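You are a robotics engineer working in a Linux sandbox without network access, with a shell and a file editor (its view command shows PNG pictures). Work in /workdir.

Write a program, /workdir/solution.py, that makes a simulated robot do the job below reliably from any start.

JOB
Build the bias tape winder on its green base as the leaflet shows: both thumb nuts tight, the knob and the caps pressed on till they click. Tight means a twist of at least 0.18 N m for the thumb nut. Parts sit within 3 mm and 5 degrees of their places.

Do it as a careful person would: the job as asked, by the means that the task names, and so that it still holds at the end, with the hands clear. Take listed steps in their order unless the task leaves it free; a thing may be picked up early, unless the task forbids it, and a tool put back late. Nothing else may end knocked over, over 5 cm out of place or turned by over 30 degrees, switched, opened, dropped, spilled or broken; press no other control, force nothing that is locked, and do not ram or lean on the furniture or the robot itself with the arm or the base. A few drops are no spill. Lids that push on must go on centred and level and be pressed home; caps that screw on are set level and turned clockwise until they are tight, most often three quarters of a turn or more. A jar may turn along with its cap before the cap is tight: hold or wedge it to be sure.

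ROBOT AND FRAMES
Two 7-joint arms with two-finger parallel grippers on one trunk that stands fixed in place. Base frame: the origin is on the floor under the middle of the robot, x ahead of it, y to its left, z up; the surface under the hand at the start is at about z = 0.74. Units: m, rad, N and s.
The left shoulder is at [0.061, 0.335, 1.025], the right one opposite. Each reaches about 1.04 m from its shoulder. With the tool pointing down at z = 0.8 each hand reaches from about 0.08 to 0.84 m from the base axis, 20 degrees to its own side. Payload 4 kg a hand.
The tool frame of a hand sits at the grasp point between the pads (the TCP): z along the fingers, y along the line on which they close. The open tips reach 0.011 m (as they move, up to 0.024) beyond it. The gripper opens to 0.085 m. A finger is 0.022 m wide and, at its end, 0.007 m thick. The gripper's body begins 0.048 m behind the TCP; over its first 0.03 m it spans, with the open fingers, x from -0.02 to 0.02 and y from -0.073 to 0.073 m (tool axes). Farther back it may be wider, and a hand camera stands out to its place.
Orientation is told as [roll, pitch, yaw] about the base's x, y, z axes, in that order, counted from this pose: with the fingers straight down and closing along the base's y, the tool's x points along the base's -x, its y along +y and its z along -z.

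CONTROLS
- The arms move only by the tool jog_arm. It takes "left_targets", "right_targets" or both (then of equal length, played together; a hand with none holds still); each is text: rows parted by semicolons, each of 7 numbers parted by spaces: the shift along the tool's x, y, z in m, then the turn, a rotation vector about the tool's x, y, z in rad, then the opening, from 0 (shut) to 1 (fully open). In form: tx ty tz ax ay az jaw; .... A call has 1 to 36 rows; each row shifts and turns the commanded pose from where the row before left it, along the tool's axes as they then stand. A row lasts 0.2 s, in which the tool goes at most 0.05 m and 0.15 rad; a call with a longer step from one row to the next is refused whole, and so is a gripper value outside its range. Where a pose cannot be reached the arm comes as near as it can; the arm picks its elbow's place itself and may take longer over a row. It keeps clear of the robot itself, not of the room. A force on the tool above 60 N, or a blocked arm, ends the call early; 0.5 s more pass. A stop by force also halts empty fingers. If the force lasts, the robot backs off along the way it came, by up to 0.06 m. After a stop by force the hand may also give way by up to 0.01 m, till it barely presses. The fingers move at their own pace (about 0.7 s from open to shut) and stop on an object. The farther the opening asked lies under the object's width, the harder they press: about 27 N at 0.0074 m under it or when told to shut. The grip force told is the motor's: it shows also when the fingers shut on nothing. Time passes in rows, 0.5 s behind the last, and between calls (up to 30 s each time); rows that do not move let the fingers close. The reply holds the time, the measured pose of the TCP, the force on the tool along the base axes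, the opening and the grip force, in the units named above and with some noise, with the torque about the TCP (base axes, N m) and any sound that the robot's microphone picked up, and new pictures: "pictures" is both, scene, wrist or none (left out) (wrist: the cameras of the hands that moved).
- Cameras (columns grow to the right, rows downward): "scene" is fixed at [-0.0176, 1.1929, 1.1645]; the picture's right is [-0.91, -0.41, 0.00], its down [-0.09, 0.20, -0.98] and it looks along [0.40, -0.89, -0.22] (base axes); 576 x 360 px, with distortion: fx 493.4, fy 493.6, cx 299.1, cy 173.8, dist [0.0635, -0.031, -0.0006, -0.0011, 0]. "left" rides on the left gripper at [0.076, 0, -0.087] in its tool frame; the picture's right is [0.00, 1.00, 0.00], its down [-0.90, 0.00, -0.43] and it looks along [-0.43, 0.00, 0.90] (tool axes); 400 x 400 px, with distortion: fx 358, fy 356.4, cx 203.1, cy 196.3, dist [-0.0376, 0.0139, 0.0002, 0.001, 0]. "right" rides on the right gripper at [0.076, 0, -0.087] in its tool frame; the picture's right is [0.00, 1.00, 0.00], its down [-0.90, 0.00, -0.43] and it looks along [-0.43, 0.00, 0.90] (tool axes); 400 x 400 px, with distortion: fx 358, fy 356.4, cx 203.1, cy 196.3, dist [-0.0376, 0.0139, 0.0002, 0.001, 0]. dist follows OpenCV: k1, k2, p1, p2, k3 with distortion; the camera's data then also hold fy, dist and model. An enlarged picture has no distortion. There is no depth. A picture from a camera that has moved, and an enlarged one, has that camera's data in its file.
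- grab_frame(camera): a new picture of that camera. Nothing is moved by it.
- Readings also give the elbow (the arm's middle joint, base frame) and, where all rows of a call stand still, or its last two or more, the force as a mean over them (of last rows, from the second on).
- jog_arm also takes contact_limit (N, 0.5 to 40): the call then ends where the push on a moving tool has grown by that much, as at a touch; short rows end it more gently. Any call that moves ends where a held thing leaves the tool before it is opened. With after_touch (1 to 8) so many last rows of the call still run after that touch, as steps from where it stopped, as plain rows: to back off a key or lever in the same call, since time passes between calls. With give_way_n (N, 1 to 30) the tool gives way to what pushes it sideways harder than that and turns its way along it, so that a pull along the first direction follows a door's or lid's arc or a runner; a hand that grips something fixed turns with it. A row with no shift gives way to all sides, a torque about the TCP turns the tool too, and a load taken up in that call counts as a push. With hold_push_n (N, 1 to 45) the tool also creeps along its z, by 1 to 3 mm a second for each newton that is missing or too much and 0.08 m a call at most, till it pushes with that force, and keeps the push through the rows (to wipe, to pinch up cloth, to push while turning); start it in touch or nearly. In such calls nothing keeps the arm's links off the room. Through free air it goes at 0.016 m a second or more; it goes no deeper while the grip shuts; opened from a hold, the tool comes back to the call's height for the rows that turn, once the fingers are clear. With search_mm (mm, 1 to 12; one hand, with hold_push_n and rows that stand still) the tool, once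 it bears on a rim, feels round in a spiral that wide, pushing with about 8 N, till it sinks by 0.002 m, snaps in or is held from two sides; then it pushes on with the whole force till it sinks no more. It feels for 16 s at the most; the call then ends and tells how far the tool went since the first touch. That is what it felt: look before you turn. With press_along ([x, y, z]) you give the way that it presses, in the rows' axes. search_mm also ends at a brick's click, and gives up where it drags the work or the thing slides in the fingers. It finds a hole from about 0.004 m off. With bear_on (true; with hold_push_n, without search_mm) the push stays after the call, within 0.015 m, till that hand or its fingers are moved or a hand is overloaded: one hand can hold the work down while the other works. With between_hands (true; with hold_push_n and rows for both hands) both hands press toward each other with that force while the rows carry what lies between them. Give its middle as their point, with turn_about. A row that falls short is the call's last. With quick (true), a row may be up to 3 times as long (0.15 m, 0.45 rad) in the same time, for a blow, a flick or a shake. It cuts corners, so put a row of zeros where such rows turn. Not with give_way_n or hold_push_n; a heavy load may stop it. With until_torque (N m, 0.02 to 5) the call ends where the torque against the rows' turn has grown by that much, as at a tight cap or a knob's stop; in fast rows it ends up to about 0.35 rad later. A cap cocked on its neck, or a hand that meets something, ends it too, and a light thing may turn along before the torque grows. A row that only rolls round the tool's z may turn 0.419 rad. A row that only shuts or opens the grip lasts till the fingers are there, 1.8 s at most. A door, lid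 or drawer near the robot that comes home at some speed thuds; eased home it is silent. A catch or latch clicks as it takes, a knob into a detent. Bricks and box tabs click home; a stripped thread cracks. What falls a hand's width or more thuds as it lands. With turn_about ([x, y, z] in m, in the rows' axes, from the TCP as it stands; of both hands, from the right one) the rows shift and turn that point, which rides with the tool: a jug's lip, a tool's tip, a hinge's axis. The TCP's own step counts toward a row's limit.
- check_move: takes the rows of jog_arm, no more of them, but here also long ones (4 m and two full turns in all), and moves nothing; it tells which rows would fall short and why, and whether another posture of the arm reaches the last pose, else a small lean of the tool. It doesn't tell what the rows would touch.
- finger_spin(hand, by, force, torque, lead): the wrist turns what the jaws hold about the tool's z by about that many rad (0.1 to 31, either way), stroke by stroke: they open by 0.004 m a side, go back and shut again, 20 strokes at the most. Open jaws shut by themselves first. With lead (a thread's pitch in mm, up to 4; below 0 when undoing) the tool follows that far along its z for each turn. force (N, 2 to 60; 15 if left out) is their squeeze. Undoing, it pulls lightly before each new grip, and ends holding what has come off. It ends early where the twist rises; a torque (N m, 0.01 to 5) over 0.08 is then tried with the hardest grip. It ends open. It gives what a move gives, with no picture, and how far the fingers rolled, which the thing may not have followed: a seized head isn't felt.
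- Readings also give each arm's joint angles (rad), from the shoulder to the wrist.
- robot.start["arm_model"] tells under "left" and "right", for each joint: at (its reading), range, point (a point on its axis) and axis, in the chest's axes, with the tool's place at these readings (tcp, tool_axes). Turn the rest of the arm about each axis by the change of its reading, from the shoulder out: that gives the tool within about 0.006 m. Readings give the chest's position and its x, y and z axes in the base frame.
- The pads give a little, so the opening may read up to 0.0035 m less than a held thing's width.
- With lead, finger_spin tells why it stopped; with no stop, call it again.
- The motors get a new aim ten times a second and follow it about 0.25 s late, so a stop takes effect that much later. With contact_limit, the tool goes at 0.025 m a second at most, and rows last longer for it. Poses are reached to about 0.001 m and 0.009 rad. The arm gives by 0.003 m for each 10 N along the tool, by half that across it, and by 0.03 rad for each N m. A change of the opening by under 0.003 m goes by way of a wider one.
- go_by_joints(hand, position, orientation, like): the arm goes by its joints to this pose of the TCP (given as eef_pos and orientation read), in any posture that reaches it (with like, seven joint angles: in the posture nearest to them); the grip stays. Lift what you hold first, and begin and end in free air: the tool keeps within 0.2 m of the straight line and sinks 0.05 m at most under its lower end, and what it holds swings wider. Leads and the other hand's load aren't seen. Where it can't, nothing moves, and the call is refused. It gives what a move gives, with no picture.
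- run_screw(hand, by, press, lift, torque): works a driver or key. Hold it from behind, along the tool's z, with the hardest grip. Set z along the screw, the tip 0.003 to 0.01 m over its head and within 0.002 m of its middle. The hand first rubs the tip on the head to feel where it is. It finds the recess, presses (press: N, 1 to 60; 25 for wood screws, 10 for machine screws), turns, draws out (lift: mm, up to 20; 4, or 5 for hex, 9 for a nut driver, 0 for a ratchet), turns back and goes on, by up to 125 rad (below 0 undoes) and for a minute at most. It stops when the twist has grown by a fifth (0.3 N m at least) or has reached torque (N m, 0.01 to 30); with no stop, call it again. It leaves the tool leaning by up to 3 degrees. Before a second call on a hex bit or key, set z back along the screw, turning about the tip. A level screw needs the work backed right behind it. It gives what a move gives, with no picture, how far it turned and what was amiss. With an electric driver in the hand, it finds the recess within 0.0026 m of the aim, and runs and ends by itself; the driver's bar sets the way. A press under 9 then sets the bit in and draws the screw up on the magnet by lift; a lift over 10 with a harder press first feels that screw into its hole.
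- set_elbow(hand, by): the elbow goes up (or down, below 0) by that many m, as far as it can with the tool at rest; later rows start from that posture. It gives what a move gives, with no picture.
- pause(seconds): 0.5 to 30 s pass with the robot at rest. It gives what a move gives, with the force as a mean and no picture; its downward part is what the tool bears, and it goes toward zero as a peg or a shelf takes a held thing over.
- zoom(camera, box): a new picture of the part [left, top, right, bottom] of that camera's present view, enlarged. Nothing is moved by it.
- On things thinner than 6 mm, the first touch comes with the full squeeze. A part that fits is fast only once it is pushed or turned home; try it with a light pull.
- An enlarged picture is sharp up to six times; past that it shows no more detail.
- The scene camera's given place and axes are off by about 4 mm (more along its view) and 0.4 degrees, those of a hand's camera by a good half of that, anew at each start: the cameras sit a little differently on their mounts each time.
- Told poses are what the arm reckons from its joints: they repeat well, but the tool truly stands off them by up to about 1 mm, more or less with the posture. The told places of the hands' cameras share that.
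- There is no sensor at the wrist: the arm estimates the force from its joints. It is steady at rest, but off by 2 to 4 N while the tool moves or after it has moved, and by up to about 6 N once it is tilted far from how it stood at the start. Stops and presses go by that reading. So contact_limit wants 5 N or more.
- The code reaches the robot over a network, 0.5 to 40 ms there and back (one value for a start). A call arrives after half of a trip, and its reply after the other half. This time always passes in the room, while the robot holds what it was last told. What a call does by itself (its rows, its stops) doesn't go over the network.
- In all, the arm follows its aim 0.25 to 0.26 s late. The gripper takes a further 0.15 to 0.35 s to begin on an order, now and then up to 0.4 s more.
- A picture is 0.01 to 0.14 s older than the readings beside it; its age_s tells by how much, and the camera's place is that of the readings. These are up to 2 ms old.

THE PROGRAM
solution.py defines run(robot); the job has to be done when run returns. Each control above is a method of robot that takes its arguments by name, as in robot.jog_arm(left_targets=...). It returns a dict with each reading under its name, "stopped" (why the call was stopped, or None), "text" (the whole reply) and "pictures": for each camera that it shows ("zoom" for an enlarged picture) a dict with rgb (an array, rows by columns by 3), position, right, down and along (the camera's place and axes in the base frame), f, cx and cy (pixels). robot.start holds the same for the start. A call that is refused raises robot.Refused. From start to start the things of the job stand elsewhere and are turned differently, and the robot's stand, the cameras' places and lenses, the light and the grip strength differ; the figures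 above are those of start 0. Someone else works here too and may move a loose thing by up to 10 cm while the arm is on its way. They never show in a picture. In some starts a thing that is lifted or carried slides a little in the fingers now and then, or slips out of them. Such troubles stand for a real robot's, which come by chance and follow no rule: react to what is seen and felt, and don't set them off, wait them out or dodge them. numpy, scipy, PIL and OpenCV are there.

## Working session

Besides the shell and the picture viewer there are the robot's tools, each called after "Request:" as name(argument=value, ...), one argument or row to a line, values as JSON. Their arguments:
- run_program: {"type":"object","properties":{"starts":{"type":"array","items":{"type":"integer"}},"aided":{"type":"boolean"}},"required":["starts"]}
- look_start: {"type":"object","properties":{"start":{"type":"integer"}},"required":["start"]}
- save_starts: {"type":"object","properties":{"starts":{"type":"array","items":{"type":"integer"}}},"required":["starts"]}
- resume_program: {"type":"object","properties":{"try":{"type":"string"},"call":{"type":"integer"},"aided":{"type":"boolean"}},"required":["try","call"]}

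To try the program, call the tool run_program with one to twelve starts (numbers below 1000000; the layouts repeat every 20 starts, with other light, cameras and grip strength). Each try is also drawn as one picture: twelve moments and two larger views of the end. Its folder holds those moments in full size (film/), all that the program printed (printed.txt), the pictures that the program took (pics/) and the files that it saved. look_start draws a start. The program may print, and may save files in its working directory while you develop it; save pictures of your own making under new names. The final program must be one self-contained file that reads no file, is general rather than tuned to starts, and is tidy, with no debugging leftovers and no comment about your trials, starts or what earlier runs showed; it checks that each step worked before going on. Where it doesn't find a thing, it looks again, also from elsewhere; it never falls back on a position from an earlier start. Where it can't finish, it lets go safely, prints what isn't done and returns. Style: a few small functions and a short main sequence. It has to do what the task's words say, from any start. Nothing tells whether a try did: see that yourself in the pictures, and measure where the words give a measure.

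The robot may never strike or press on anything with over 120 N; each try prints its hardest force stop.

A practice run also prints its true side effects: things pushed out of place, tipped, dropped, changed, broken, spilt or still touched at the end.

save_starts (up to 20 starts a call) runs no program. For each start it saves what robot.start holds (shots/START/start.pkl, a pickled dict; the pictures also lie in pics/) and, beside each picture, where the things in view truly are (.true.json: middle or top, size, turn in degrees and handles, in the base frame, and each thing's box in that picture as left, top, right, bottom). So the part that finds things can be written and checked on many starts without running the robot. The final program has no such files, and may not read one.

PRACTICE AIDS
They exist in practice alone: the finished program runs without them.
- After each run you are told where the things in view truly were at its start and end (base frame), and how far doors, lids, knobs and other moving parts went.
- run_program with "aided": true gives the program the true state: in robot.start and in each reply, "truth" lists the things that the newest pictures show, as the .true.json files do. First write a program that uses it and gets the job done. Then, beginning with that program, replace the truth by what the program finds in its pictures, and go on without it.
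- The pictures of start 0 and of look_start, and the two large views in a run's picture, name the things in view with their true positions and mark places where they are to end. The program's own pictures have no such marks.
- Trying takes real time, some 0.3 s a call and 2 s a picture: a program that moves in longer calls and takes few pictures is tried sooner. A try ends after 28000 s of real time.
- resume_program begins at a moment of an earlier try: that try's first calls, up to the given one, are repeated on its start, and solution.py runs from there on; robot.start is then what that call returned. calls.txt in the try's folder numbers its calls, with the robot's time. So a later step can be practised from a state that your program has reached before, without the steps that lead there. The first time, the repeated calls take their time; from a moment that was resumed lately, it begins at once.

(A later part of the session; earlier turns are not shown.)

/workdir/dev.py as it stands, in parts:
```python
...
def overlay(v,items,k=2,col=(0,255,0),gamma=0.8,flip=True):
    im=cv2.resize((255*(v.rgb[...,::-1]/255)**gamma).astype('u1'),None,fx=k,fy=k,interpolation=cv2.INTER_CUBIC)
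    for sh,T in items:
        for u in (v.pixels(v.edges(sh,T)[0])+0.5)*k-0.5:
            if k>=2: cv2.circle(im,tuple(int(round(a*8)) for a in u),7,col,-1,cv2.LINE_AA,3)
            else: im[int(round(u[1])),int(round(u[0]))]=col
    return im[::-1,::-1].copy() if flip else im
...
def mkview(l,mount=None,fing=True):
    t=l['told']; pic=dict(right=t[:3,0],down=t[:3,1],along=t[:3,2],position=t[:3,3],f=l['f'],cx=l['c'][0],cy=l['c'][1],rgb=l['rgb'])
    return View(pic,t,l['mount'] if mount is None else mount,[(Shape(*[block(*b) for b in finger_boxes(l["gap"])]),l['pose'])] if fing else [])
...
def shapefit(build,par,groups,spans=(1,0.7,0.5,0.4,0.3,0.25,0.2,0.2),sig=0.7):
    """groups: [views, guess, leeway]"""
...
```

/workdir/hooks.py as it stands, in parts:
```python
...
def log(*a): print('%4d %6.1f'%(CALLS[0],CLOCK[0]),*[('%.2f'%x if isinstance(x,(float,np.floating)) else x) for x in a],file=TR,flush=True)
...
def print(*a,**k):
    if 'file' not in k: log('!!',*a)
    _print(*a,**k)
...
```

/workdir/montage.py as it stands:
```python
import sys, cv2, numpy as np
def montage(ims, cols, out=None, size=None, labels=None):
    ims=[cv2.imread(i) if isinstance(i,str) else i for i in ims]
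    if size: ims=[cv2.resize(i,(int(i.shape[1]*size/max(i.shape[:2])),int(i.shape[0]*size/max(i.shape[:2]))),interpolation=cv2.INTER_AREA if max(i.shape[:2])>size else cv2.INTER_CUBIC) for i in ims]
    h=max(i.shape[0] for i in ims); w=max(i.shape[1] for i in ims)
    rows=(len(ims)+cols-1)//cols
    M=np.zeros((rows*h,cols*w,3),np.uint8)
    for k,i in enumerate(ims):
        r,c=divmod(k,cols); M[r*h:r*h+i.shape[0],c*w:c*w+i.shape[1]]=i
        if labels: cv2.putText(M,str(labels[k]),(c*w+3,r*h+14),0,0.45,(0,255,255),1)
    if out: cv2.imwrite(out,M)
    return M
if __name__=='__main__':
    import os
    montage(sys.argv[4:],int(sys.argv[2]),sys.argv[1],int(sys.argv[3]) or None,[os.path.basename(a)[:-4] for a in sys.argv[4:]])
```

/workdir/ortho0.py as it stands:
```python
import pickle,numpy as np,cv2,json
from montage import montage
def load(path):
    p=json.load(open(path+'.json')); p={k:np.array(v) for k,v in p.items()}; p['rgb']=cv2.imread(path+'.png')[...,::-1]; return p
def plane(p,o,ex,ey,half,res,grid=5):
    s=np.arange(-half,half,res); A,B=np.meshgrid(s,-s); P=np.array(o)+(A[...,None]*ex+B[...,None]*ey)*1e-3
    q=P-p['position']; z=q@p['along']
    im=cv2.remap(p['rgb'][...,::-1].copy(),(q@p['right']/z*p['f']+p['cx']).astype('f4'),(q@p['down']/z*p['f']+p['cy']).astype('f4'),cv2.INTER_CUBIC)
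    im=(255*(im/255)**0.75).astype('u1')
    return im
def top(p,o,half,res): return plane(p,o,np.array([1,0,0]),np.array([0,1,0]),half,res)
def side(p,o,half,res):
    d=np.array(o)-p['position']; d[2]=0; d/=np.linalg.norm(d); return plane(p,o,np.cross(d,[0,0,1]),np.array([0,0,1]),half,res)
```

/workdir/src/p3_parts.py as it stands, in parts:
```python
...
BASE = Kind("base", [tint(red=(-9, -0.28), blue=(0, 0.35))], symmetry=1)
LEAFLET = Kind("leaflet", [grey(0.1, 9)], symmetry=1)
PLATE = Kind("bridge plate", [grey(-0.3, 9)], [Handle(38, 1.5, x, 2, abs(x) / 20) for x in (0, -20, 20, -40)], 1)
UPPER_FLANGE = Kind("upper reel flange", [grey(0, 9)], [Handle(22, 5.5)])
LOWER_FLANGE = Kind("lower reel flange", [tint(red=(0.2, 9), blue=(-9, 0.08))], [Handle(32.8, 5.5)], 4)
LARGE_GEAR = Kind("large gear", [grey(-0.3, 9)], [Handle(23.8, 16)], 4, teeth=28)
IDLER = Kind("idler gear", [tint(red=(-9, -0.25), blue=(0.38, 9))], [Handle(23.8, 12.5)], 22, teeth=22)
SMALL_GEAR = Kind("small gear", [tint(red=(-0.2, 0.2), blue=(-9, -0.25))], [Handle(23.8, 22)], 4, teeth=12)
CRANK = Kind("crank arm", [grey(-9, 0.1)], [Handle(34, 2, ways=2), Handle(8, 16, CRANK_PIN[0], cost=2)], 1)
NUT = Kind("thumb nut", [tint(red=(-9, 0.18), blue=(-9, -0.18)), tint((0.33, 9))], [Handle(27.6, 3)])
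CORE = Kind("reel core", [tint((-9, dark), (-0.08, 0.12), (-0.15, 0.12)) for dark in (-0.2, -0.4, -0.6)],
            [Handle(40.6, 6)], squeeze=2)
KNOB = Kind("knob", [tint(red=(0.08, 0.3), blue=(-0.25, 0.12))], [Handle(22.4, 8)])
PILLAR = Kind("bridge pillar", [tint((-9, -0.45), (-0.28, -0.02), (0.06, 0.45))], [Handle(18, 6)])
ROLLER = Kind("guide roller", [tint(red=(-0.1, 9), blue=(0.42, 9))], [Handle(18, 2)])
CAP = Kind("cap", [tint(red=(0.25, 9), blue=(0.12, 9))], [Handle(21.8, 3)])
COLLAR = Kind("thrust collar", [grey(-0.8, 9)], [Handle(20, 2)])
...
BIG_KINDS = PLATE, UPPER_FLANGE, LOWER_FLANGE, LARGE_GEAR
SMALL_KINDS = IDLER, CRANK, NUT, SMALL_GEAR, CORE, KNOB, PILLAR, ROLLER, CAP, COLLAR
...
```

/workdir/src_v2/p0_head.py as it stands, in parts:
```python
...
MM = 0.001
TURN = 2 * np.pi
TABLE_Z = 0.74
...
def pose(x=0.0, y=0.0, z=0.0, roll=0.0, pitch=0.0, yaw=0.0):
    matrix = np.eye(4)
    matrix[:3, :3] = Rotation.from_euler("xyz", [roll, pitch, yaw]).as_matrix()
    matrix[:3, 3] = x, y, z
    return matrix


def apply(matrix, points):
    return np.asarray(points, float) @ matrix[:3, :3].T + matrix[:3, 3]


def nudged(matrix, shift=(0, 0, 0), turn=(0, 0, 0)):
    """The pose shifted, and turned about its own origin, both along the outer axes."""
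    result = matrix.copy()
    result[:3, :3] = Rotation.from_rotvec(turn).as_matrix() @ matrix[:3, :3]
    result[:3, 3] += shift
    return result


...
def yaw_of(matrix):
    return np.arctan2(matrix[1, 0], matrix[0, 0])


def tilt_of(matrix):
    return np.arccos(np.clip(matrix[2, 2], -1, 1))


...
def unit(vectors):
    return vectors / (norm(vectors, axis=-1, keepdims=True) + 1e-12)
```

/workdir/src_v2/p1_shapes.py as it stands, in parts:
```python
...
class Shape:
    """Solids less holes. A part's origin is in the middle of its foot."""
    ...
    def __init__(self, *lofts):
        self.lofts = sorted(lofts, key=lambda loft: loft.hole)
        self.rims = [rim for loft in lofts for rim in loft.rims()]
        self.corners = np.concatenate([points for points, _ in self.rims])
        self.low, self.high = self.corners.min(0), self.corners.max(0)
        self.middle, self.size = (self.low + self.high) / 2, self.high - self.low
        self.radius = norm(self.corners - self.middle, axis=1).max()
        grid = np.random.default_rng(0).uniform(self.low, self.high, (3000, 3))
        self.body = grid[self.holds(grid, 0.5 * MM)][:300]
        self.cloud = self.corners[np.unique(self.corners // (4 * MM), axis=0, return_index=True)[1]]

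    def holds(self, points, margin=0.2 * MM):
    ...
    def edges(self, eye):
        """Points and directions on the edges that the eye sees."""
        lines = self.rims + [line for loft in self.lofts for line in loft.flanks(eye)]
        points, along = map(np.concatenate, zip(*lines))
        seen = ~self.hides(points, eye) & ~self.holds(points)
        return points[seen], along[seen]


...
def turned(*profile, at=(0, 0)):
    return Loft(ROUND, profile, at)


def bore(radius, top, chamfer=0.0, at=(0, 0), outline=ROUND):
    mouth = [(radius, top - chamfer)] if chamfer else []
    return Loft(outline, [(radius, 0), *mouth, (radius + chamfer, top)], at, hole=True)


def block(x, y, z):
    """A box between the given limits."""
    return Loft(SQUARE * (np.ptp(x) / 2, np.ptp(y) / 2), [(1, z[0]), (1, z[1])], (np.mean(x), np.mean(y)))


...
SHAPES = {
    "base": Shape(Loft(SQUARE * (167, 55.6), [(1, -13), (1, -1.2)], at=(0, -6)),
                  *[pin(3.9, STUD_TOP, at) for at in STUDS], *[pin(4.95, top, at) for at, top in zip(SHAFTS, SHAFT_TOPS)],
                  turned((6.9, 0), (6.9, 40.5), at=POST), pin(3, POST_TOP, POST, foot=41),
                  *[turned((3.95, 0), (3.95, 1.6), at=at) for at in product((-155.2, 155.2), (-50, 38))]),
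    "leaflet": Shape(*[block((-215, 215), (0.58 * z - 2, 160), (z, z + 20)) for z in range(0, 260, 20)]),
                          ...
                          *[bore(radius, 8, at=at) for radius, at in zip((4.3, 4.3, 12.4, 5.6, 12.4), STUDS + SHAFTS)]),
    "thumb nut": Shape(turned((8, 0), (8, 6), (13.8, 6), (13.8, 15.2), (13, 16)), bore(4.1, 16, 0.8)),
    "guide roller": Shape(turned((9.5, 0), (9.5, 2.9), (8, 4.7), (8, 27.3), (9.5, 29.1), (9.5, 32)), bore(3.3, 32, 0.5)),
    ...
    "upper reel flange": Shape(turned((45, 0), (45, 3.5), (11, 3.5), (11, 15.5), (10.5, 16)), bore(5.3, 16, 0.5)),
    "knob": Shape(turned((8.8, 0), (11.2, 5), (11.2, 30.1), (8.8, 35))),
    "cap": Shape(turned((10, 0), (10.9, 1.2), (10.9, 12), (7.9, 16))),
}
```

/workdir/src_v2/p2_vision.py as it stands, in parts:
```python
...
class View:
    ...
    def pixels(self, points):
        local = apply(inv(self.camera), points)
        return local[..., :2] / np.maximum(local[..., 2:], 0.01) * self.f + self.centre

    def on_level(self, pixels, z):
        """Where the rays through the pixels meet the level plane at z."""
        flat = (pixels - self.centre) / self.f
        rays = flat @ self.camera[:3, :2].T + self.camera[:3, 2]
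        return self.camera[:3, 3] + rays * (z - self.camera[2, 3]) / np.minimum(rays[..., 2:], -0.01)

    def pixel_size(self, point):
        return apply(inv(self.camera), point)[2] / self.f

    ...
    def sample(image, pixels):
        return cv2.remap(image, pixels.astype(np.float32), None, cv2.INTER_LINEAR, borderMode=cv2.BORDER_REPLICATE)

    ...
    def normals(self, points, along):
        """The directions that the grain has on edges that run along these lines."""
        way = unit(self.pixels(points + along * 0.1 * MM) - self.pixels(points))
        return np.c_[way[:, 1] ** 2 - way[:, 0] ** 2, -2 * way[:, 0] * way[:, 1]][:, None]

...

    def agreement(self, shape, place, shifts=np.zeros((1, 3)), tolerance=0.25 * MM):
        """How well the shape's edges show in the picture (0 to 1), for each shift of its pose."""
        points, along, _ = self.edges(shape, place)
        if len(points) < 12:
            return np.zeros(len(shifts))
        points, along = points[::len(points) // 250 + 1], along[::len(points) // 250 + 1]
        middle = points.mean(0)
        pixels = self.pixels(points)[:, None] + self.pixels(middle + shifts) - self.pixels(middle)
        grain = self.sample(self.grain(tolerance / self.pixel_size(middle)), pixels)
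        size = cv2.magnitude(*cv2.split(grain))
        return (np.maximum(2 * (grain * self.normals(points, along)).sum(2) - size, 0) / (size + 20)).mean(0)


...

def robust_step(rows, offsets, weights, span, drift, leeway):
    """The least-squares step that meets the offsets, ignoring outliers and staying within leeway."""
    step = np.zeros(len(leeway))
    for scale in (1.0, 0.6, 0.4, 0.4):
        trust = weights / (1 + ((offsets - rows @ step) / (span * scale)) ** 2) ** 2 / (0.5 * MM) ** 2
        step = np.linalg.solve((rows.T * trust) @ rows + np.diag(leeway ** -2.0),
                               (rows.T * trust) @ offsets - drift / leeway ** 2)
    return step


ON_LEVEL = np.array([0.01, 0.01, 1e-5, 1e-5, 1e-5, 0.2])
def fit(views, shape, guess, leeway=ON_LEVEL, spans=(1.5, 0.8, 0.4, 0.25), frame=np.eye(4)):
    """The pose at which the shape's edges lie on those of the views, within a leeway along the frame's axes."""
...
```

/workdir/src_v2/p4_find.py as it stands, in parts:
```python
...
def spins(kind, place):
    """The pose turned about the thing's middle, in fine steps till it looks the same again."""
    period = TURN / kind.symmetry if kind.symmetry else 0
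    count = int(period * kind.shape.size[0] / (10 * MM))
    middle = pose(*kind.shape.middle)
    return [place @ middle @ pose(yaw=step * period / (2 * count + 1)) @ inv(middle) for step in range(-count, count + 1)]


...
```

View /workdir/v/a.png

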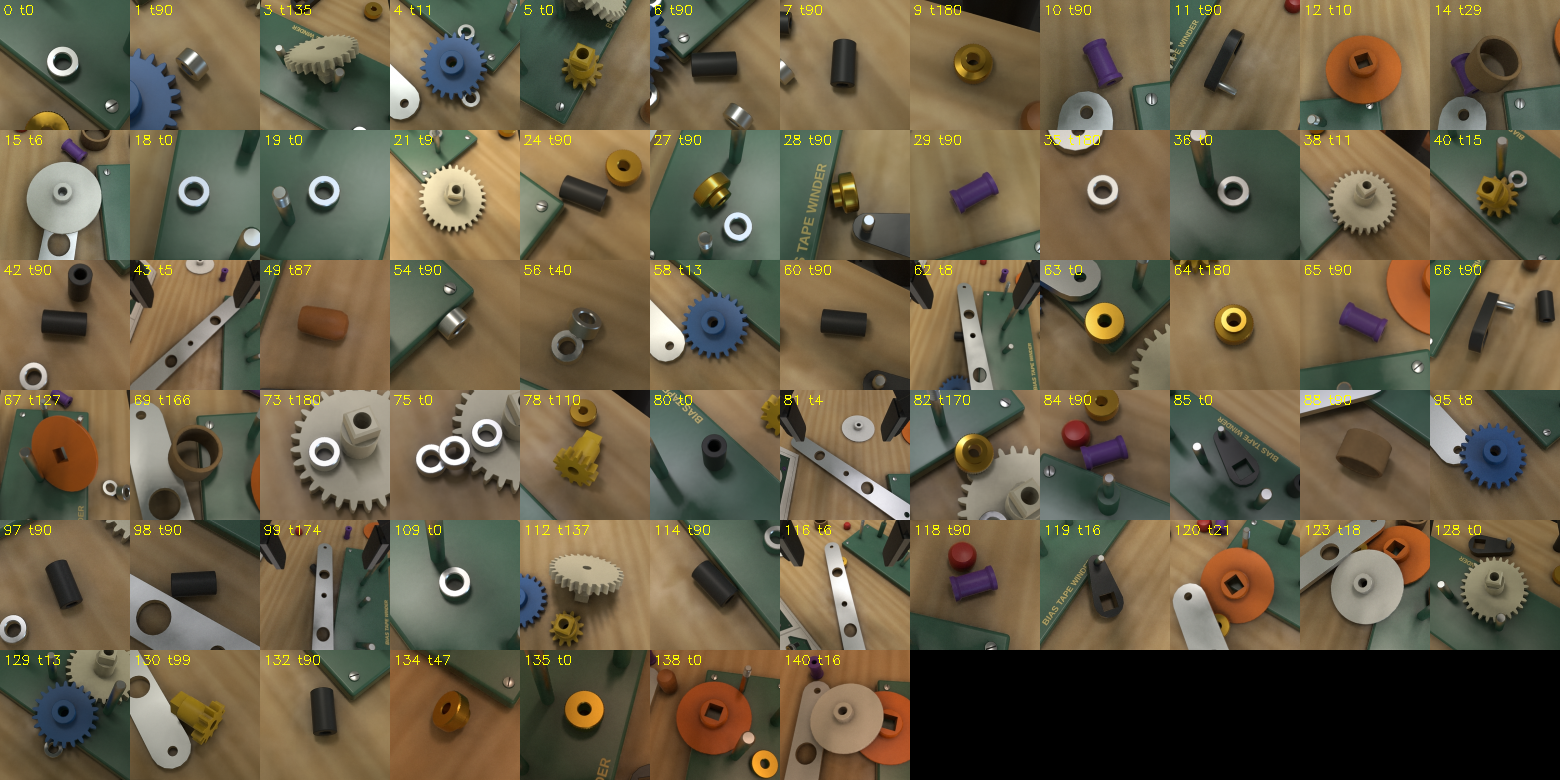

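```bash
cd /workdir && cat > t15.py <<'E'
from dev import *
KINDS={k.name:k for k in (BASE,LEAFLET)+BIG_KINDS+SMALL_KINDS}
R={COLLAR:[90],PILLAR:[90],ROLLER:[90],CORE:[90],NUT:[90,180],KNOB:[90,180],CAP:[90,180],SMALL_GEAR:[110],LARGE_GEAR:[136],IDLER:[180],LOWER_FLANGE:[180],UPPER_FLANGE:[180],CRANK:[90,-90,180],PLATE:[]}
for k,v in R.items(): k.topples=v
ANY_WAY=np.array([0.01]*3+[0.2]*3)
def level_shifts(reach,pitch):
    steps = np.arange(-int(reach / pitch), int(reach / pitch) + 1) * pitch
    return np.array([(x, y, 0) for x, y in product(steps, steps) if np.hypot(x, y) <= reach])
def toppled(kind, middle):
    return [pose(*middle, np.radians(tilt), 0, yaw) @ pose(*-kind.shape.middle) for tilt in kind.topples
            for yaw in np.arange(24 if tilt < 180 or kind.symmetry else 1) * TURN / 24]
def triangulate(views, shape, guesses, reach):
    shifts = level_shifts(reach, 1.2*MM)
    scores = np.array([[view.agreement(shape, guess, shifts, 0.7*MM) for view in views] for guess in guesses])
    best = scores.max(2).sum(1).argmax()
    middle = apply(guesses[best], shape.middle)
    eyes = np.array([view.camera[:3, 3] - middle for view in views])
    across = [np.eye(3) - np.outer(ray, ray) for ray in unit(shifts[scores[best].argmax(1)] - eyes)]
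    return nudged(guesses[best], np.linalg.solve(sum(across), sum(map(np.dot, across, eyes))))
def locate(views, kind, place):
    shape=kind.shape; middle=pose(*shape.middle)
    for reach in (25,8):
        upright=pose(*apply(place,shape.middle),yaw=yaw_of(place))@inv(middle)
        place=triangulate(views,shape,([upright] if kind is PLATE else spins(kind,upright))+toppled(kind,apply(place,shape.middle)),reach*MM)
    for step in (8,6,5,4,3,2):
        turns=np.r_[np.eye(3),-np.eye(3)]*step*MM/shape.radius
        place=triangulate(views,shape,[place]+[place@nudged(middle,turn=t)@inv(middle) for t in turns],8*MM)
    return fit(views,shape,place,ANY_WAY,(2,1.5,1,0.7,0.4,0.25))
if __name__=='__main__':
  C=pickle.load(open('v/drops.pkl','rb')); ims=[];lab=[]; ok=0
  for i,c in enumerate(C):
    if len(c['close'])<2 or i%2!=int(sys.argv[1]): continue
    k=KINDS[c['name']]; V=[mkview(l) for l in c['close']]; t=c['t']; t0=time.time()
    vo=mkview(c['over']); m=vo.on_level(vo.pixels(np.array(t['centre'])),TABLE_Z+k.shape.middle[2])
    g=pose(*m,yaw=np.radians(t['yaw']) if k is PLATE else 0)@pose(*-k.shape.middle)
    P=locate(V,k,g); e=norm(apply(P,k.shape.middle)-t['centre'])*1e3; ti=np.degrees(tilt_of(P)); et=min(abs(ti-t['tilt']),abs(180-ti-t['tilt']) if k in(COLLAR,PILLAR,ROLLER,CORE,PLATE) else 999)
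    print(i,k.name,'t',t['tilt'],'e %.1f et %.0f'%(e,et),'agr',np.array([v.agreement(k.shape,P)[0] for v in V]),'%.0fs'%(time.time()-t0),'' if e<2.5 and et<4 else 'BAD',flush=True)
E
export OMP_NUM_THREADS=1 OPENBLAS_NUM_THREADS=1; (python t15.py 0 > v/o0.txt & python t15.py 1 > v/o1.txt; wait); cat v/o0.txt v/o1.txt | sort -k2,3 -s
```

```text
6 bridge pillar t 90 e 1.0 et 1 agr [0.75 0.77] 2s 
24 bridge pillar t 90 e 2.0 et 1 agr [0.66 0.79] 3s 
42 bridge pillar t 90 e 1.9 et 1 agr [0.76 0.77] 2s 
60 bridge pillar t 90 e 1.2 et 1 agr [0.66 0.8 ] 2s 
80 bridge pillar t 0 e 1.1 et 0 agr [0.88 0.74] 2s 
98 bridge pillar t 90 e 1.4 et 2 agr [0.68 0.67] 4s 
114 bridge pillar t 90 e 1.2 et 0 agr [0.7  0.71] 5s 
132 bridge pillar t 90 e 2.0 et 0 agr [0.79 0.85] 3s 
7 bridge pillar t 90 e 1.3 et 1 agr [0.82 0.77] 2s 
97 bridge pillar t 90 e 0.1 et 1 agr [0.75 0.71] 5s 
62 bridge plate t 8 e 1.6 et 4 agr [0.93 0.9 ] 3s 
116 bridge plate t 6 e 1.2 et 1 agr [0.93 0.9 ] 6s 
43 bridge plate t 5 e 0.7 et 1 agr [0.83 0.9 ] 3s 
81 bridge plate t 4 e 0.3 et 1 agr [0.86 0.92] 3s 
99 bridge plate t 174 e 0.8 et 4 agr [0.89 0.83] 4s 
66 crank arm t 90 e 10.5 et 74 agr [0.17 0.17] 18s BAD
11 crank arm t 90 e 1.0 et 0 agr [0.69 0.8 ] 17s 
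85 crank arm t 0 e 1.2 et 0 agr [0.79 0.66] 16s 
119 crank arm t 16 e 0.7 et 0 agr [0.68 0.8 ] 24s 
10 guide roller t 90 e 1.2 et 0 agr [0.58 0.54] 4s 
84 guide roller t 90 e 0.9 et 4 agr [0.42 0.51] 3s BAD
118 guide roller t 90 e 1.1 et 2 agr [0.52 0.51] 8s 
29 guide roller t 90 e 1.0 et 0 agr [0.57 0.6 ] 3s 
65 guide roller t 90 e 2.2 et 1 agr [0.51 0.57] 3s 
4 idler gear t 11 e 10.3 et 159 agr [0.68 0.47] 10s BAD
58 idler gear t 13 e 11.7 et 155 agr [0.65 0.64] 6s BAD
95 idler gear t 8 e 0.5 et 0 agr [0.65 0.68] 7s 
129 idler gear t 13 e 11.7 et 155 agr [0.64 0.68] 11s BAD
49 knob t 87 e 2.0 et 8 agr [0.39 0.43] 2s BAD
38 large gear t 11 e 0.8 et 0 agr [0.5 0.5] 11s 
112 large gear t 137 e 0.4 et 0 agr [0.65 0.69] 21s 
128 large gear t 0 e 1.4 et 0 agr [0.63 0.62] 13s 
3 large gear t 135 e 1.0 et 1 agr [0.5  0.78] 12s 
21 large gear t 9 e 0.9 et 1 agr [0.52 0.48] 11s 
12 lower reel flange t 10 e 12.2 et 160 agr [0.64 0.69] 9s BAD
120 lower reel flange t 21 e 7.1 et 146 agr [0.56 0.41] 8s BAD
138 lower reel flange t 0 e 11.3 et 180 agr [0.59 0.69] 8s BAD
67 lower reel flange t 127 e 79.1 et 43 agr [0.26 0.13] 8s BAD
14 reel core t 29 e 1.0 et 1 agr [0.61 0.67] 4s 
88 reel core t 90 e 0.9 et 1 agr [0.67 0.65] 4s 
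69 reel core t 166 e 1.5 et 1 agr [0.69 0.82] 4s 
40 small gear t 15 e 1.6 et 0 agr [0.64 0.57] 7s 
78 small gear t 110 e 1.2 et 0 agr [0.65 0.64] 8s 
130 small gear t 99 e 1.6 et 1 agr [0.59 0.6 ] 8s 
5 small gear t 0 e 2.1 et 0 agr [0.65 0.58] 7s 
0 thrust collar t 0 e 2.1 et 20 agr [0.48 0.78] 3s BAD
18 thrust collar t 0 e 0.6 et 2 agr [0.83 0.8 ] 3s 
36 thrust collar t 0 e 1.1 et 2 agr [0.83 0.46] 2s 
54 thrust collar t 90 e 1.0 et 2 agr [0.65 0.57] 2s 
56 thrust collar t 40 e 17.5 et 39 agr [0.67 0.57] 2s BAD
1 thrust collar t 90 e 1.6 et 0 agr [0.68 0.55] 2s 
19 thrust collar t 0 e 0.9 et 2 agr [0.84 0.8 ] 2s 
35 thrust collar t 180 e 2.1 et 1 agr [0.87 0.71] 2s 
73 thrust collar t 180 e 0.5 et 0 agr [0.83 0.57] 2s 
75 thrust collar t 0 e 1.2 et 2 agr [0.83 0.56] 3s 
109 thrust collar t 0 e 1.8 et 18 agr [0.87 0.46] 3s BAD
28 thumb nut t 90 e 0.7 et 0 agr [0.71 0.63] 3s 
64 thumb nut t 180 e 0.7 et 6 agr [0.6 0.6] 3s BAD
82 thumb nut t 170 e 5.6 et 161 agr [0.65 0.56] 4s BAD
134 thumb nut t 47 e 1.3 et 1 agr [0.65 0.58] 5s 
9 thumb nut t 180 e 3.7 et 176 agr [0.56 0.51] 3s BAD
27 thumb nut t 90 e 1.1 et 0 agr [0.64 0.69] 4s 
63 thumb nut t 0 e 0.9 et 1 agr [0.82 0.63] 3s 
135 thumb nut t 0 e 1.5 et 1 agr [0.79 0.55] 3s 
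140 upper reel flange t 16 e 11.3 et 148 agr [0.66 0.79] 1s BAD
15 upper reel flange t 6 e 12.1 et 168 agr [0.8 0.8] 2s BAD
123 upper reel flange t 18 e 11.4 et 143 agr [0.8  0.75] 2s BAD
```

```bash
cd /workdir && cat > t16.py <<'E'
from t15 import *
C=pickle.load(open('v/drops.pkl','rb')); ims=[]
for i in (49,27,28,64,10,0):
    c=C[i]; k=KINDS[c['name']]; V=[mkview(l) for l in c['close']]; t=c['t']
    P=locate(V,k,pose(*t['centre'])@pose(*-k.shape.middle))
    ims+=[overlay(v,[(k.shape,P)])[200:600,200:600] for v in V]
montage(ims,4,'v/a.png')
E
python t16.py
```

```text
(no output)
```

View /workdir/v/a.png

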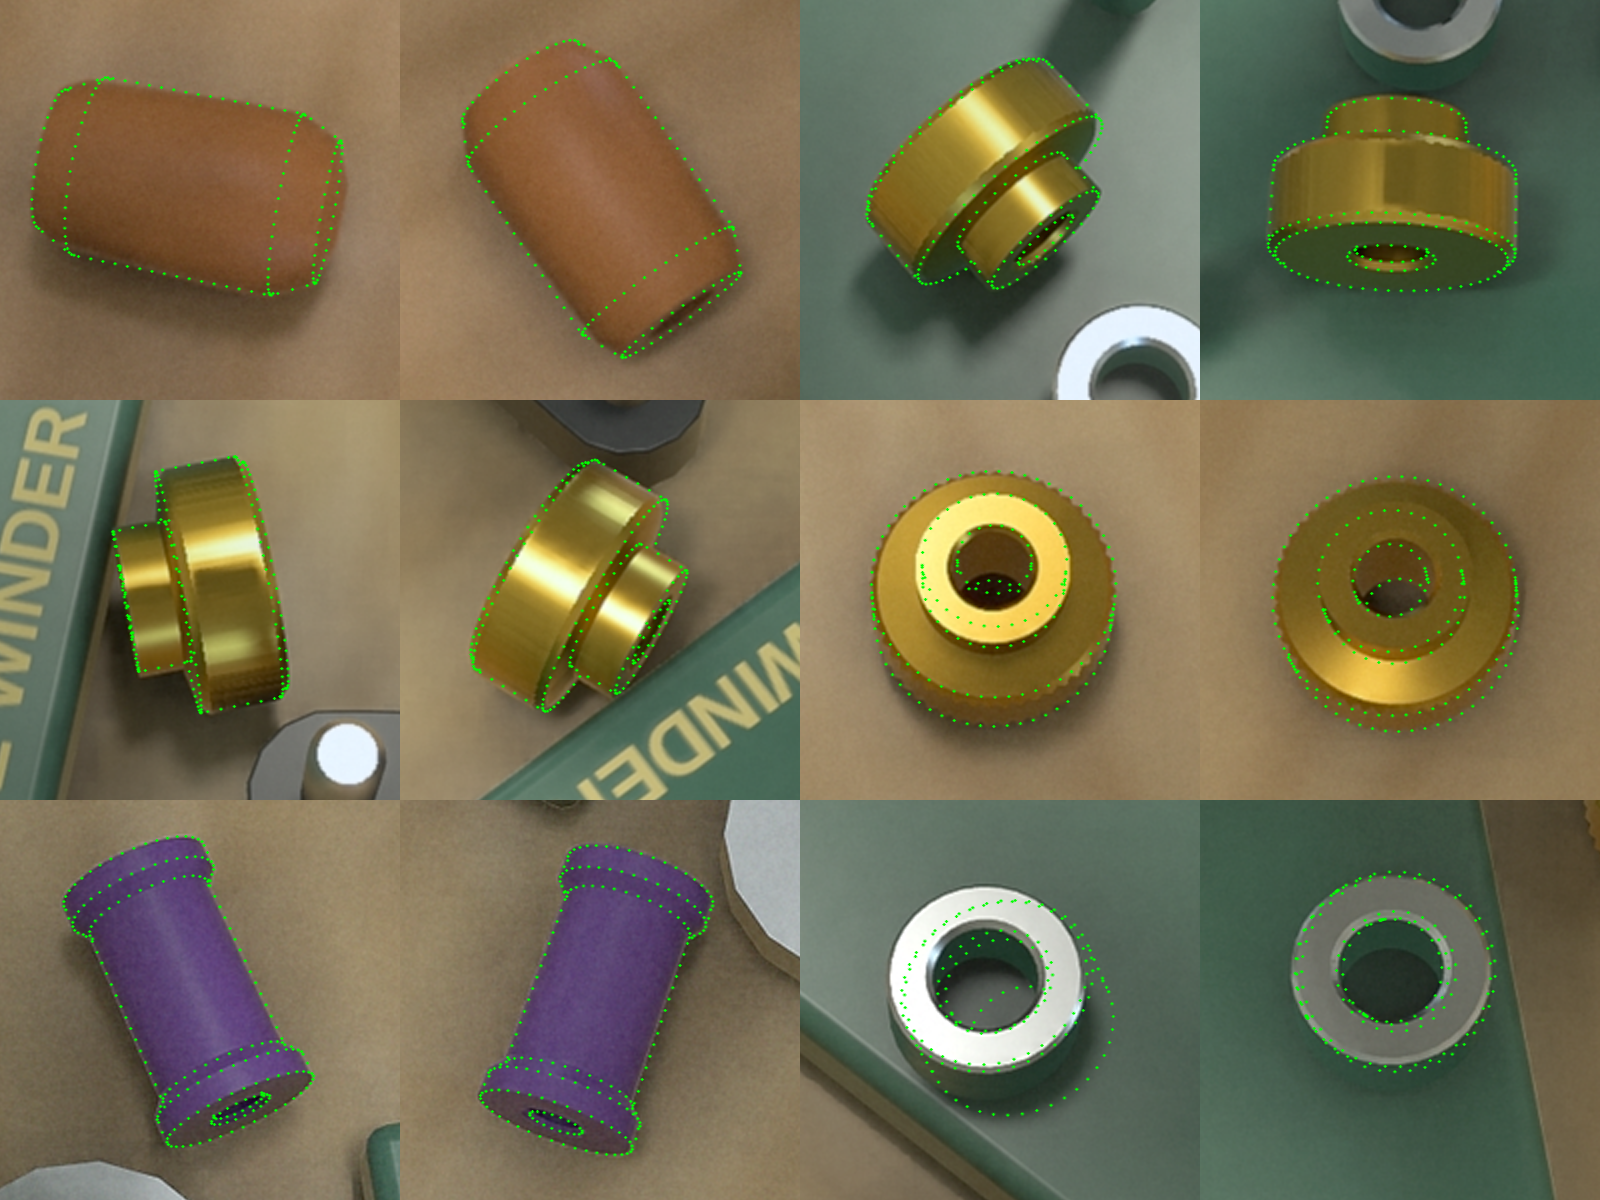

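```bash
cd /workdir && cat > t16.py <<'E'
from t15 import *
C=pickle.load(open('v/drops.pkl','rb')); ims=[]
def grp(i,flip=False):
    c=C[i]; k=KINDS[c['name']]; V=[mkview(l) for l in c['close']]; t=c['t']
    P=locate(V,k,pose(*t['centre'])@pose(*-k.shape.middle))
    return [V,P,ANY_WAY]
def upright(name):
    G=[]
    for d in sorted(glob.glob('runs/01[34]_start*/log.pkl')):
        for l in pickle.load(open(d,'rb')):
            for n,g,P in l['fits']:
                if n==name and l['held'] is None and abs(P[2,3]-TABLE_Z)<.001 and mkview(l).agreement(SHAPES[n],P)[0]>.45: G.append([[mkview(l)],P,ON_LEVEL])
    return G
g=grp(49); V,P,_=g
# foot towards the bore
e=[V[1].pixels(apply(P,(0,0,z))) for z in (0,.035)]; print(e)
if e[0][1]>e[1][1]: g[1]=P@pose(z=.035,roll=np.pi)
def knob(r0,r1,z1,r2,z2,r3,z3,r4,z4,b): return Shape(turned((r0,0),(r1,z1),(r2,z2),(r3,z3),(r4,z4),(0.1,35)),bore(b,20))
G=[g]*3+upright('knob')[:6]
sh,T=shapefit(knob,dict(r0=8.8,r1=11,z1=5,r2=11.8,z2=20,r3=10.8,z3=30,r4=7.5,z4=34.3,b=4.4),G,sig=1.2)
print([np.degrees(tilt_of(t)) for t in T[:1]],[ (v.agreement(sh,t)[0].round(2),v.agreement(KNOB.shape,g[1])[0].round(2)) for g,t in zip(G,T) for v in g[0]])
for g,t in list(zip(G,T))[2:5]: ims+=[overlay(v,[(sh,t)])[200:600,200:600] if len(g[0])>1 else cv2.resize(overlay(v,[(sh,t)]),(400,400)) for v in g[0]]
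def nut(r0,z0,r1,r2,z2,z3,r3,b): return Shape(turned((r0,0),(r0,z0),(r1,z0),(r2,z2),(r2,z3),(r3,16)),bore(b,16,0.8))
G=[grp(i) for i in (27,28,134,64)]+upright('thumb nut')[:6]
sh,T=shapefit(nut,dict(r0=8.4,z0=5.5,r1=13,r2=13.9,z2=6.5,z3=15.2,r3=13,b=4.2),G)
print([ (v.agreement(sh,t)[0].round(2),v.agreement(NUT.shape,g[1])[0].round(2)) for g,t in zip(G,T) for v in g[0]])
for g,t in list(zip(G,T))[:4]: ims+=[overlay(v,[(sh,t)])[200:600,200:600] for v in g[0]]
montage(ims,4,'v/a.png')
E
python t16.py | sed 's/np.float64//g'
```

```text
[array([238.95, 258.11]), array([158.64, 141.98])]
{'r0': 9.38, 'r1': 10.64, 'z1': 3.59, 'r2': 11.33, 'z2': 20.2, 'r3': 11.56, 'z3': 29.8, 'r4': 9.03, 'z4': 35.06, 'b': 4.6}
[(84.61988504989796)] [((0.33), (0.38)), ((0.4), (0.44)), ((0.33), (0.38)), ((0.4), (0.44)), ((0.33), (0.38)), ((0.4), (0.44)), ((0.56), (0.53)), ((0.53), (0.5)), ((0.49), (0.48)), ((0.51), (0.52)), ((0.48), (0.51)), ((0.5), (0.53))]
{'r0': 8.4, 'z0': 5.95, 'r1': 13.09, 'r2': 13.63, 'z2': 6.99, 'z3': 15.01, 'r3': 13.04, 'b': 4.34}
[((0.67), (0.65)), ((0.72), (0.68)), ((0.66), (0.71)), ((0.64), (0.63)), ((0.67), (0.66)), ((0.66), (0.58)), ((0.76), (0.6)), ((0.7), (0.6)), ((0.64), (0.56)), ((0.64), (0.58)), ((0.69), (0.68)), ((0.68), (0.65)), ((0.67), (0.66)), ((0.65), (0.64))]
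```

View /workdir/v/a.png

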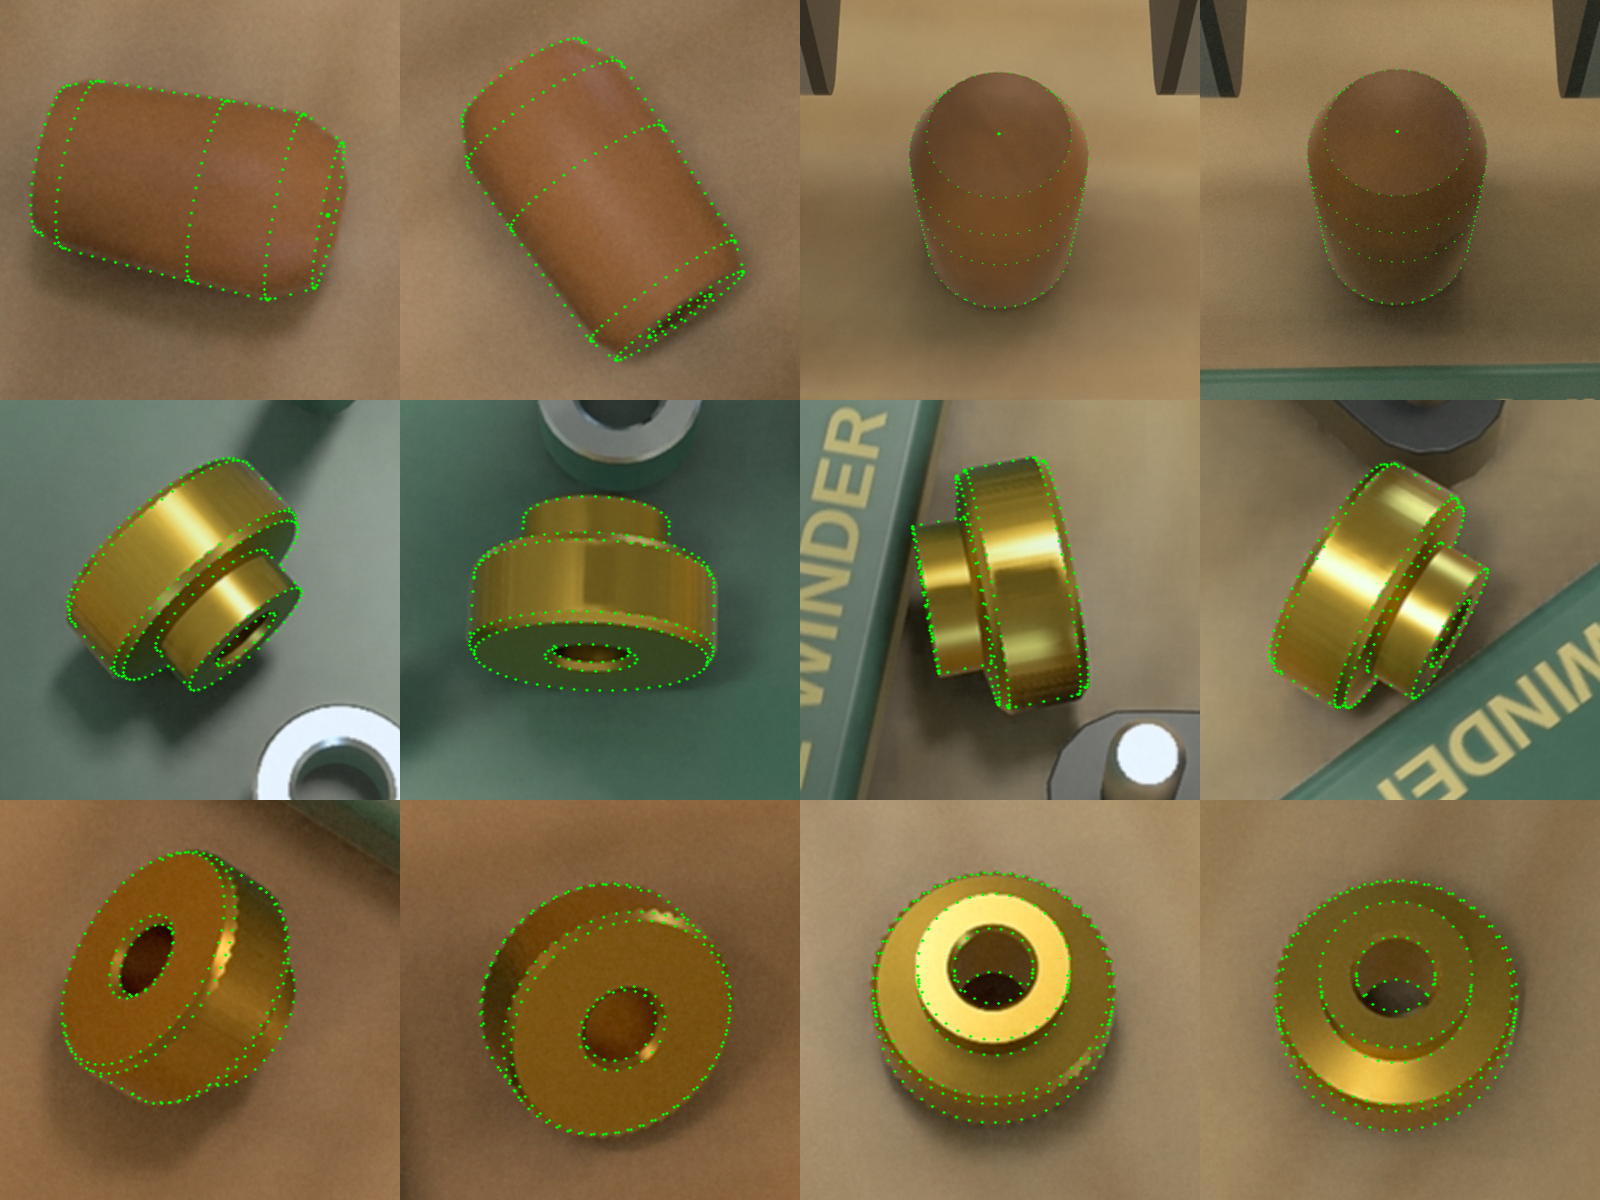

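```bash
cd /workdir && cat > ed.py <<'E'
def sub(f,a,b):
    f='/workdir/src/'+[n for n in __import__('os').listdir('/workdir/src') if n.startswith('p%s'%f)][0] if isinstance(f,int) else f
    s=open(f).read(); assert s.count(a)==1,(f,a,s.count(a)); open(f,'w').write(s.replace(a,b))
def between(f,a,b,new):
    g='/workdir/src/'+[n for n in __import__('os').listdir('/workdir/src') if n.startswith('p%s'%f)][0] if isinstance(f,int) else f
    s=open(g).read(); i=s.index(a); j=s.index(b,i) if b else len(s); open(g,'w').write(s[:i]+new+s[j:])
E
python - <<'E'
from ed import *
sub(1,'Shape(turned((8, 0), (8, 6), (13.8, 6), (13.8, 15.2), (13, 16)), bore(4.1, 16, 0.8))','Shape(turned((8.4, 0), (8.4, 6), (13.1, 6), (13.7, 7), (13.7, 15), (13, 16)), bore(4.3, 16, 0.7))')
sub(1,'Shape(turned((8.8, 0), (11.2, 5), (11.2, 30.1), (8.8, 35)))','Shape(turned((9.4, 0), (10.6, 3.5), (11.6, 30), (9, 35)), bore(4.5, 20))')
sub(1,'(10.9, 12), (7.9, 16)))','(10.9, 12), (7.9, 16)), bore(5.4, 11))')
sub(1,'''        self.cloud = self.corners[np.unique(self.corners // (4 * MM), axis=0, return_index=True)[1]]
''','''        walls = [np.linspace(foot, top, int((top - foot)[0, 2] / (4 * MM)) + 1).reshape(-1, 3)
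                 for loft in lofts for foot, top in zip(loft.rings, loft.rings[1:])]
        cloud = np.concatenate([self.corners, *walls])
        self.cloud = cloud[np.unique(cloud // (4 * MM), axis=0, return_index=True)[1]]
''')
between(2,'    def agreement(','def robust_step','''    def evidence(self, shape, place, shifts=np.zeros((1, 3)), tolerance=0.25 * MM):
        """How well the shape's edges show (0 to 1) for each shift of its pose, and how many edge points are in view."""
        points, along, _ = self.edges(shape, place)
        count = len(points)
        if count < 12:
            return np.zeros(len(shifts)), count
        points, along = points[::count // 250 + 1], along[::count // 250 + 1]
        middle = points.mean(0)
        pixels = self.pixels(points)[:, None] + self.pixels(middle + shifts) - self.pixels(middle)
        grain = self.sample(self.grain(tolerance / self.pixel_size(middle)), pixels)
        size = cv2.magnitude(*cv2.split(grain))
        return (np.maximum(2 * (grain * self.normals(points, along)).sum(2) - size, 0) / (size + 20)).mean(0), count

    def agreement(self, shape, place):
        return self.evidence(shape, place)[0][0]

    def support(self, shape, place, *options):
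        """How many edge points show, beyond what shows by chance."""
        shares, count = self.evidence(shape, place, *options)
        return (shares - 0.25) * count


def level_shifts(reach, pitch):
    steps = np.arange(-int(reach / pitch), int(reach / pitch) + 1) * pitch
    return np.array([(x, y, 0) for x, y in product(steps, steps) if np.hypot(x, y) <= reach])


def search(view, shape, guesses, reach, pitch=0.7 * MM):
    """The pose that agrees best with the view, among the guesses shifted level by up to reach."""
    shifts = level_shifts(reach, pitch)
    scores = np.array([view.evidence(shape, guess, shifts, pitch * 0.6)[0] for guess in guesses])
    guess, shift = np.unravel_index(scores.argmax(), scores.shape)
    return nudged(guesses[guess], shifts[shift])


def triangulate(views, shape, guesses, reach):
    """The guess that the views support best, shifted to where their lines of sight to it meet."""
    shifts = level_shifts(reach, 1.2 * MM)
    scores = np.array([[view.support(shape, guess, shifts, 0.7 * MM) for view in views] for guess in guesses])
    best = scores.max(2).sum(1).argmax()
    eyes = np.array([view.camera[:3, 3] for view in views]) - apply(guesses[best], shape.middle)
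    across = [np.eye(3) - np.outer(ray, ray) for ray in unit(shifts[scores[best].argmax(1)] - eyes)]
    return nudged(guesses[best], np.linalg.solve(sum(across), sum(map(np.dot, across, eyes))))


''')
import re,glob
for f in glob.glob('src/p[47]*'):
    s=open(f).read(); open(f,'w').write(re.sub(r'(agreement\([^()]*\))\[0\]',r'\1',s))
E
grep -n "agreement(" src/*.py; python - <<'E'
s=open('/workdir/t15.py').read()
a=s.index('def level_shifts'); b=s.index("if __name__")
s=s[:a]+'''ON_ANY_LEVEL=np.array([0.01]*3+[1e-5,1e-5,0.2])
def rests(kind, place, tilt):
    middle = kind.shape.middle
    count = 1 if kind is PLATE or not (kind.symmetry or tilt % 180) else 37
    return [pose(*apply(place, middle), np.radians(tilt), 0, yaw_of(place) + step * TURN / count) @ pose(*-middle) for step in range(count)]
def locate(views, kind, guess):
    shape, middle, found = kind.shape, pose(*kind.shape.middle), []
    for tilt in (0, *kind.topples):
        place = triangulate(views, shape, rests(kind, guess, tilt), 25 * MM)
        place = triangulate(views, shape, rests(kind, place, tilt), 8 * MM)
        found.append((1.1, fit(views, shape, place, ON_ANY_LEVEL)))
        for step in (8, 6, 5, 4, 3, 2):
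            turns = np.r_[np.eye(3), -np.eye(3), np.zeros((1,3))] * step * MM / shape.radius
            place = triangulate(views, shape, [place @ nudged(middle, turn=turn) @ inv(middle) for turn in turns], 8 * MM)
        found.append((1, fit(views, shape, place, ANY_WAY, (2, 1.5, 1, 0.7, 0.4, 0.25))))
    S=[w*sum(view.support(shape,p)[0] for view in views) for w,p in found]; locate.S=np.array(S).round()
    return found[np.argmax(S)][1]
'''+s[b:].replace("P)[0] for v in V])","P) for v in V]),locate.S")
open('/workdir/t15.py','w').write(s)
E
export OMP_NUM_THREADS=1 OPENBLAS_NUM_THREADS=1; (python t15.py 0 > v/o0.txt & python t15.py 1 > v/o1.txt; wait); cat v/o0.txt v/o1.txt | sort -k2,3 -s | grep "BAD\|nut\|flange\|knob"; cat v/o[01].txt | wc -l
```

```text
src/p2_vision.py:96:    def agreement(self, shape, place):
src/p4_find.py:52:            yield view.agreement(kind.shape, place), place
src/p7_task.py:69:        if min(view.agreement(BASE.shape, arm.kit) for view in low) < 0.3:
src/p7_task.py:95:    shows = view.agreement(kind.shape, place) > 0.33
src/p7_task.py:182:    if view.agreement(kind.shape, place) < 0.3:
62 bridge plate t 8 e 1.3 et 8 agr [0.91 0.88] [615. 599.] 3s BAD
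99 bridge plate t 174 e 0.7 et 6 agr [0.89 0.82] [586. 540.] 2s BAD
66 crank arm t 90 e 21.8 et 6 agr [0.63 0.54] [-37.  25. 160. 175. 118. 196. -11.  29.] 16s BAD
49 knob t 87 e 1.9 et 3 agr [0.36 0.49] [-55.  49.  63.  62. -16. -31.] 5s 
12 lower reel flange t 10 e 0.8 et 1 agr [0.65 0.8 ] [229. 475. 183. 268.] 9s 
120 lower reel flange t 21 e 1.4 et 1 agr [0.74 0.67] [ 62. 454.  87. 235.] 10s 
138 lower reel flange t 0 e 1.3 et 0 agr [0.66 0.71] [487. 445. 288. 256.] 9s 
67 lower reel flange t 127 e 57.7 et 38 agr [0.39 0.19] [-65. -49. -23.  28.] 10s BAD
56 thrust collar t 40 e 17.6 et 40 agr [0.68 0.58] [146. 127. -30.  93.] 4s BAD
1 thrust collar t 90 e 14.7 et 0 agr [0.46 0.43] [-18.  12.  57.  48.] 4s BAD
28 thumb nut t 90 e 0.6 et 0 agr [0.67 0.62] [  1.   1. 196. 177. -32.  17.] 7s 
64 thumb nut t 180 e 1.0 et 0 agr [0.76 0.69] [134. 130.  -4. 124. 255. 234.] 6s 
82 thumb nut t 170 e 0.8 et 0 agr [0.76 0.69] [143. 141. -79. -40. 165. 233.] 7s 
134 thumb nut t 47 e 1.3 et 1 agr [0.66 0.64] [ 23. 172.  -9.  -5.  12.  22.] 7s 
9 thumb nut t 180 e 1.9 et 0 agr [0.7  0.68] [122. 119. -10. 112. 235. 209.] 8s 
27 thumb nut t 90 e 1.2 et 0 agr [0.67 0.72] [-46.  20. 214. 198. -29. -16.] 7s 
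63 thumb nut t 0 e 0.9 et 0 agr [0.82 0.67] [220. 195. -53.  96. 119. 106.] 6s 
135 thumb nut t 0 e 1.4 et 0 agr [0.81 0.59] [ 199.  177. -111.  -53.   82.   73.] 7s 
140 upper reel flange t 16 e 1.6 et 0 agr [0.73 0.79] [ 10. 438. 115. 278.] 3s 
15 upper reel flange t 6 e 1.2 et 0 agr [0.8 0.8] [294. 494. 270. 330.] 3s 
123 upper reel flange t 18 e 1.2 et 0 agr [0.81 0.79] [ 89. 498. 134. 315.] 3s 
67
```

```bash
cd /workdir && cat > t17.py <<'E'
from dev import *
ims=[];lab=[]
sh=Shape(block((465,520),(-10,330),(100,130)))
for d in sorted(glob.glob('runs/01[34]_start*/log.pkl'))[:12]:
    L=pickle.load(open(d,'rb')); R=[l for l in L if l['arm']=='right' and l['kit'] is not None]
    kit=[l['kit'] for l in L if l['kit'] is not None][-1]
    for i in (8,9):
        v=mkview(L[i]); ims.append(overlay(v,[(sh,kit)],k=1)); lab.append(d[5:16])
montage(ims,6,'v/a.png',260,lab)
E
python t17.py
```

```text
(no output)
```

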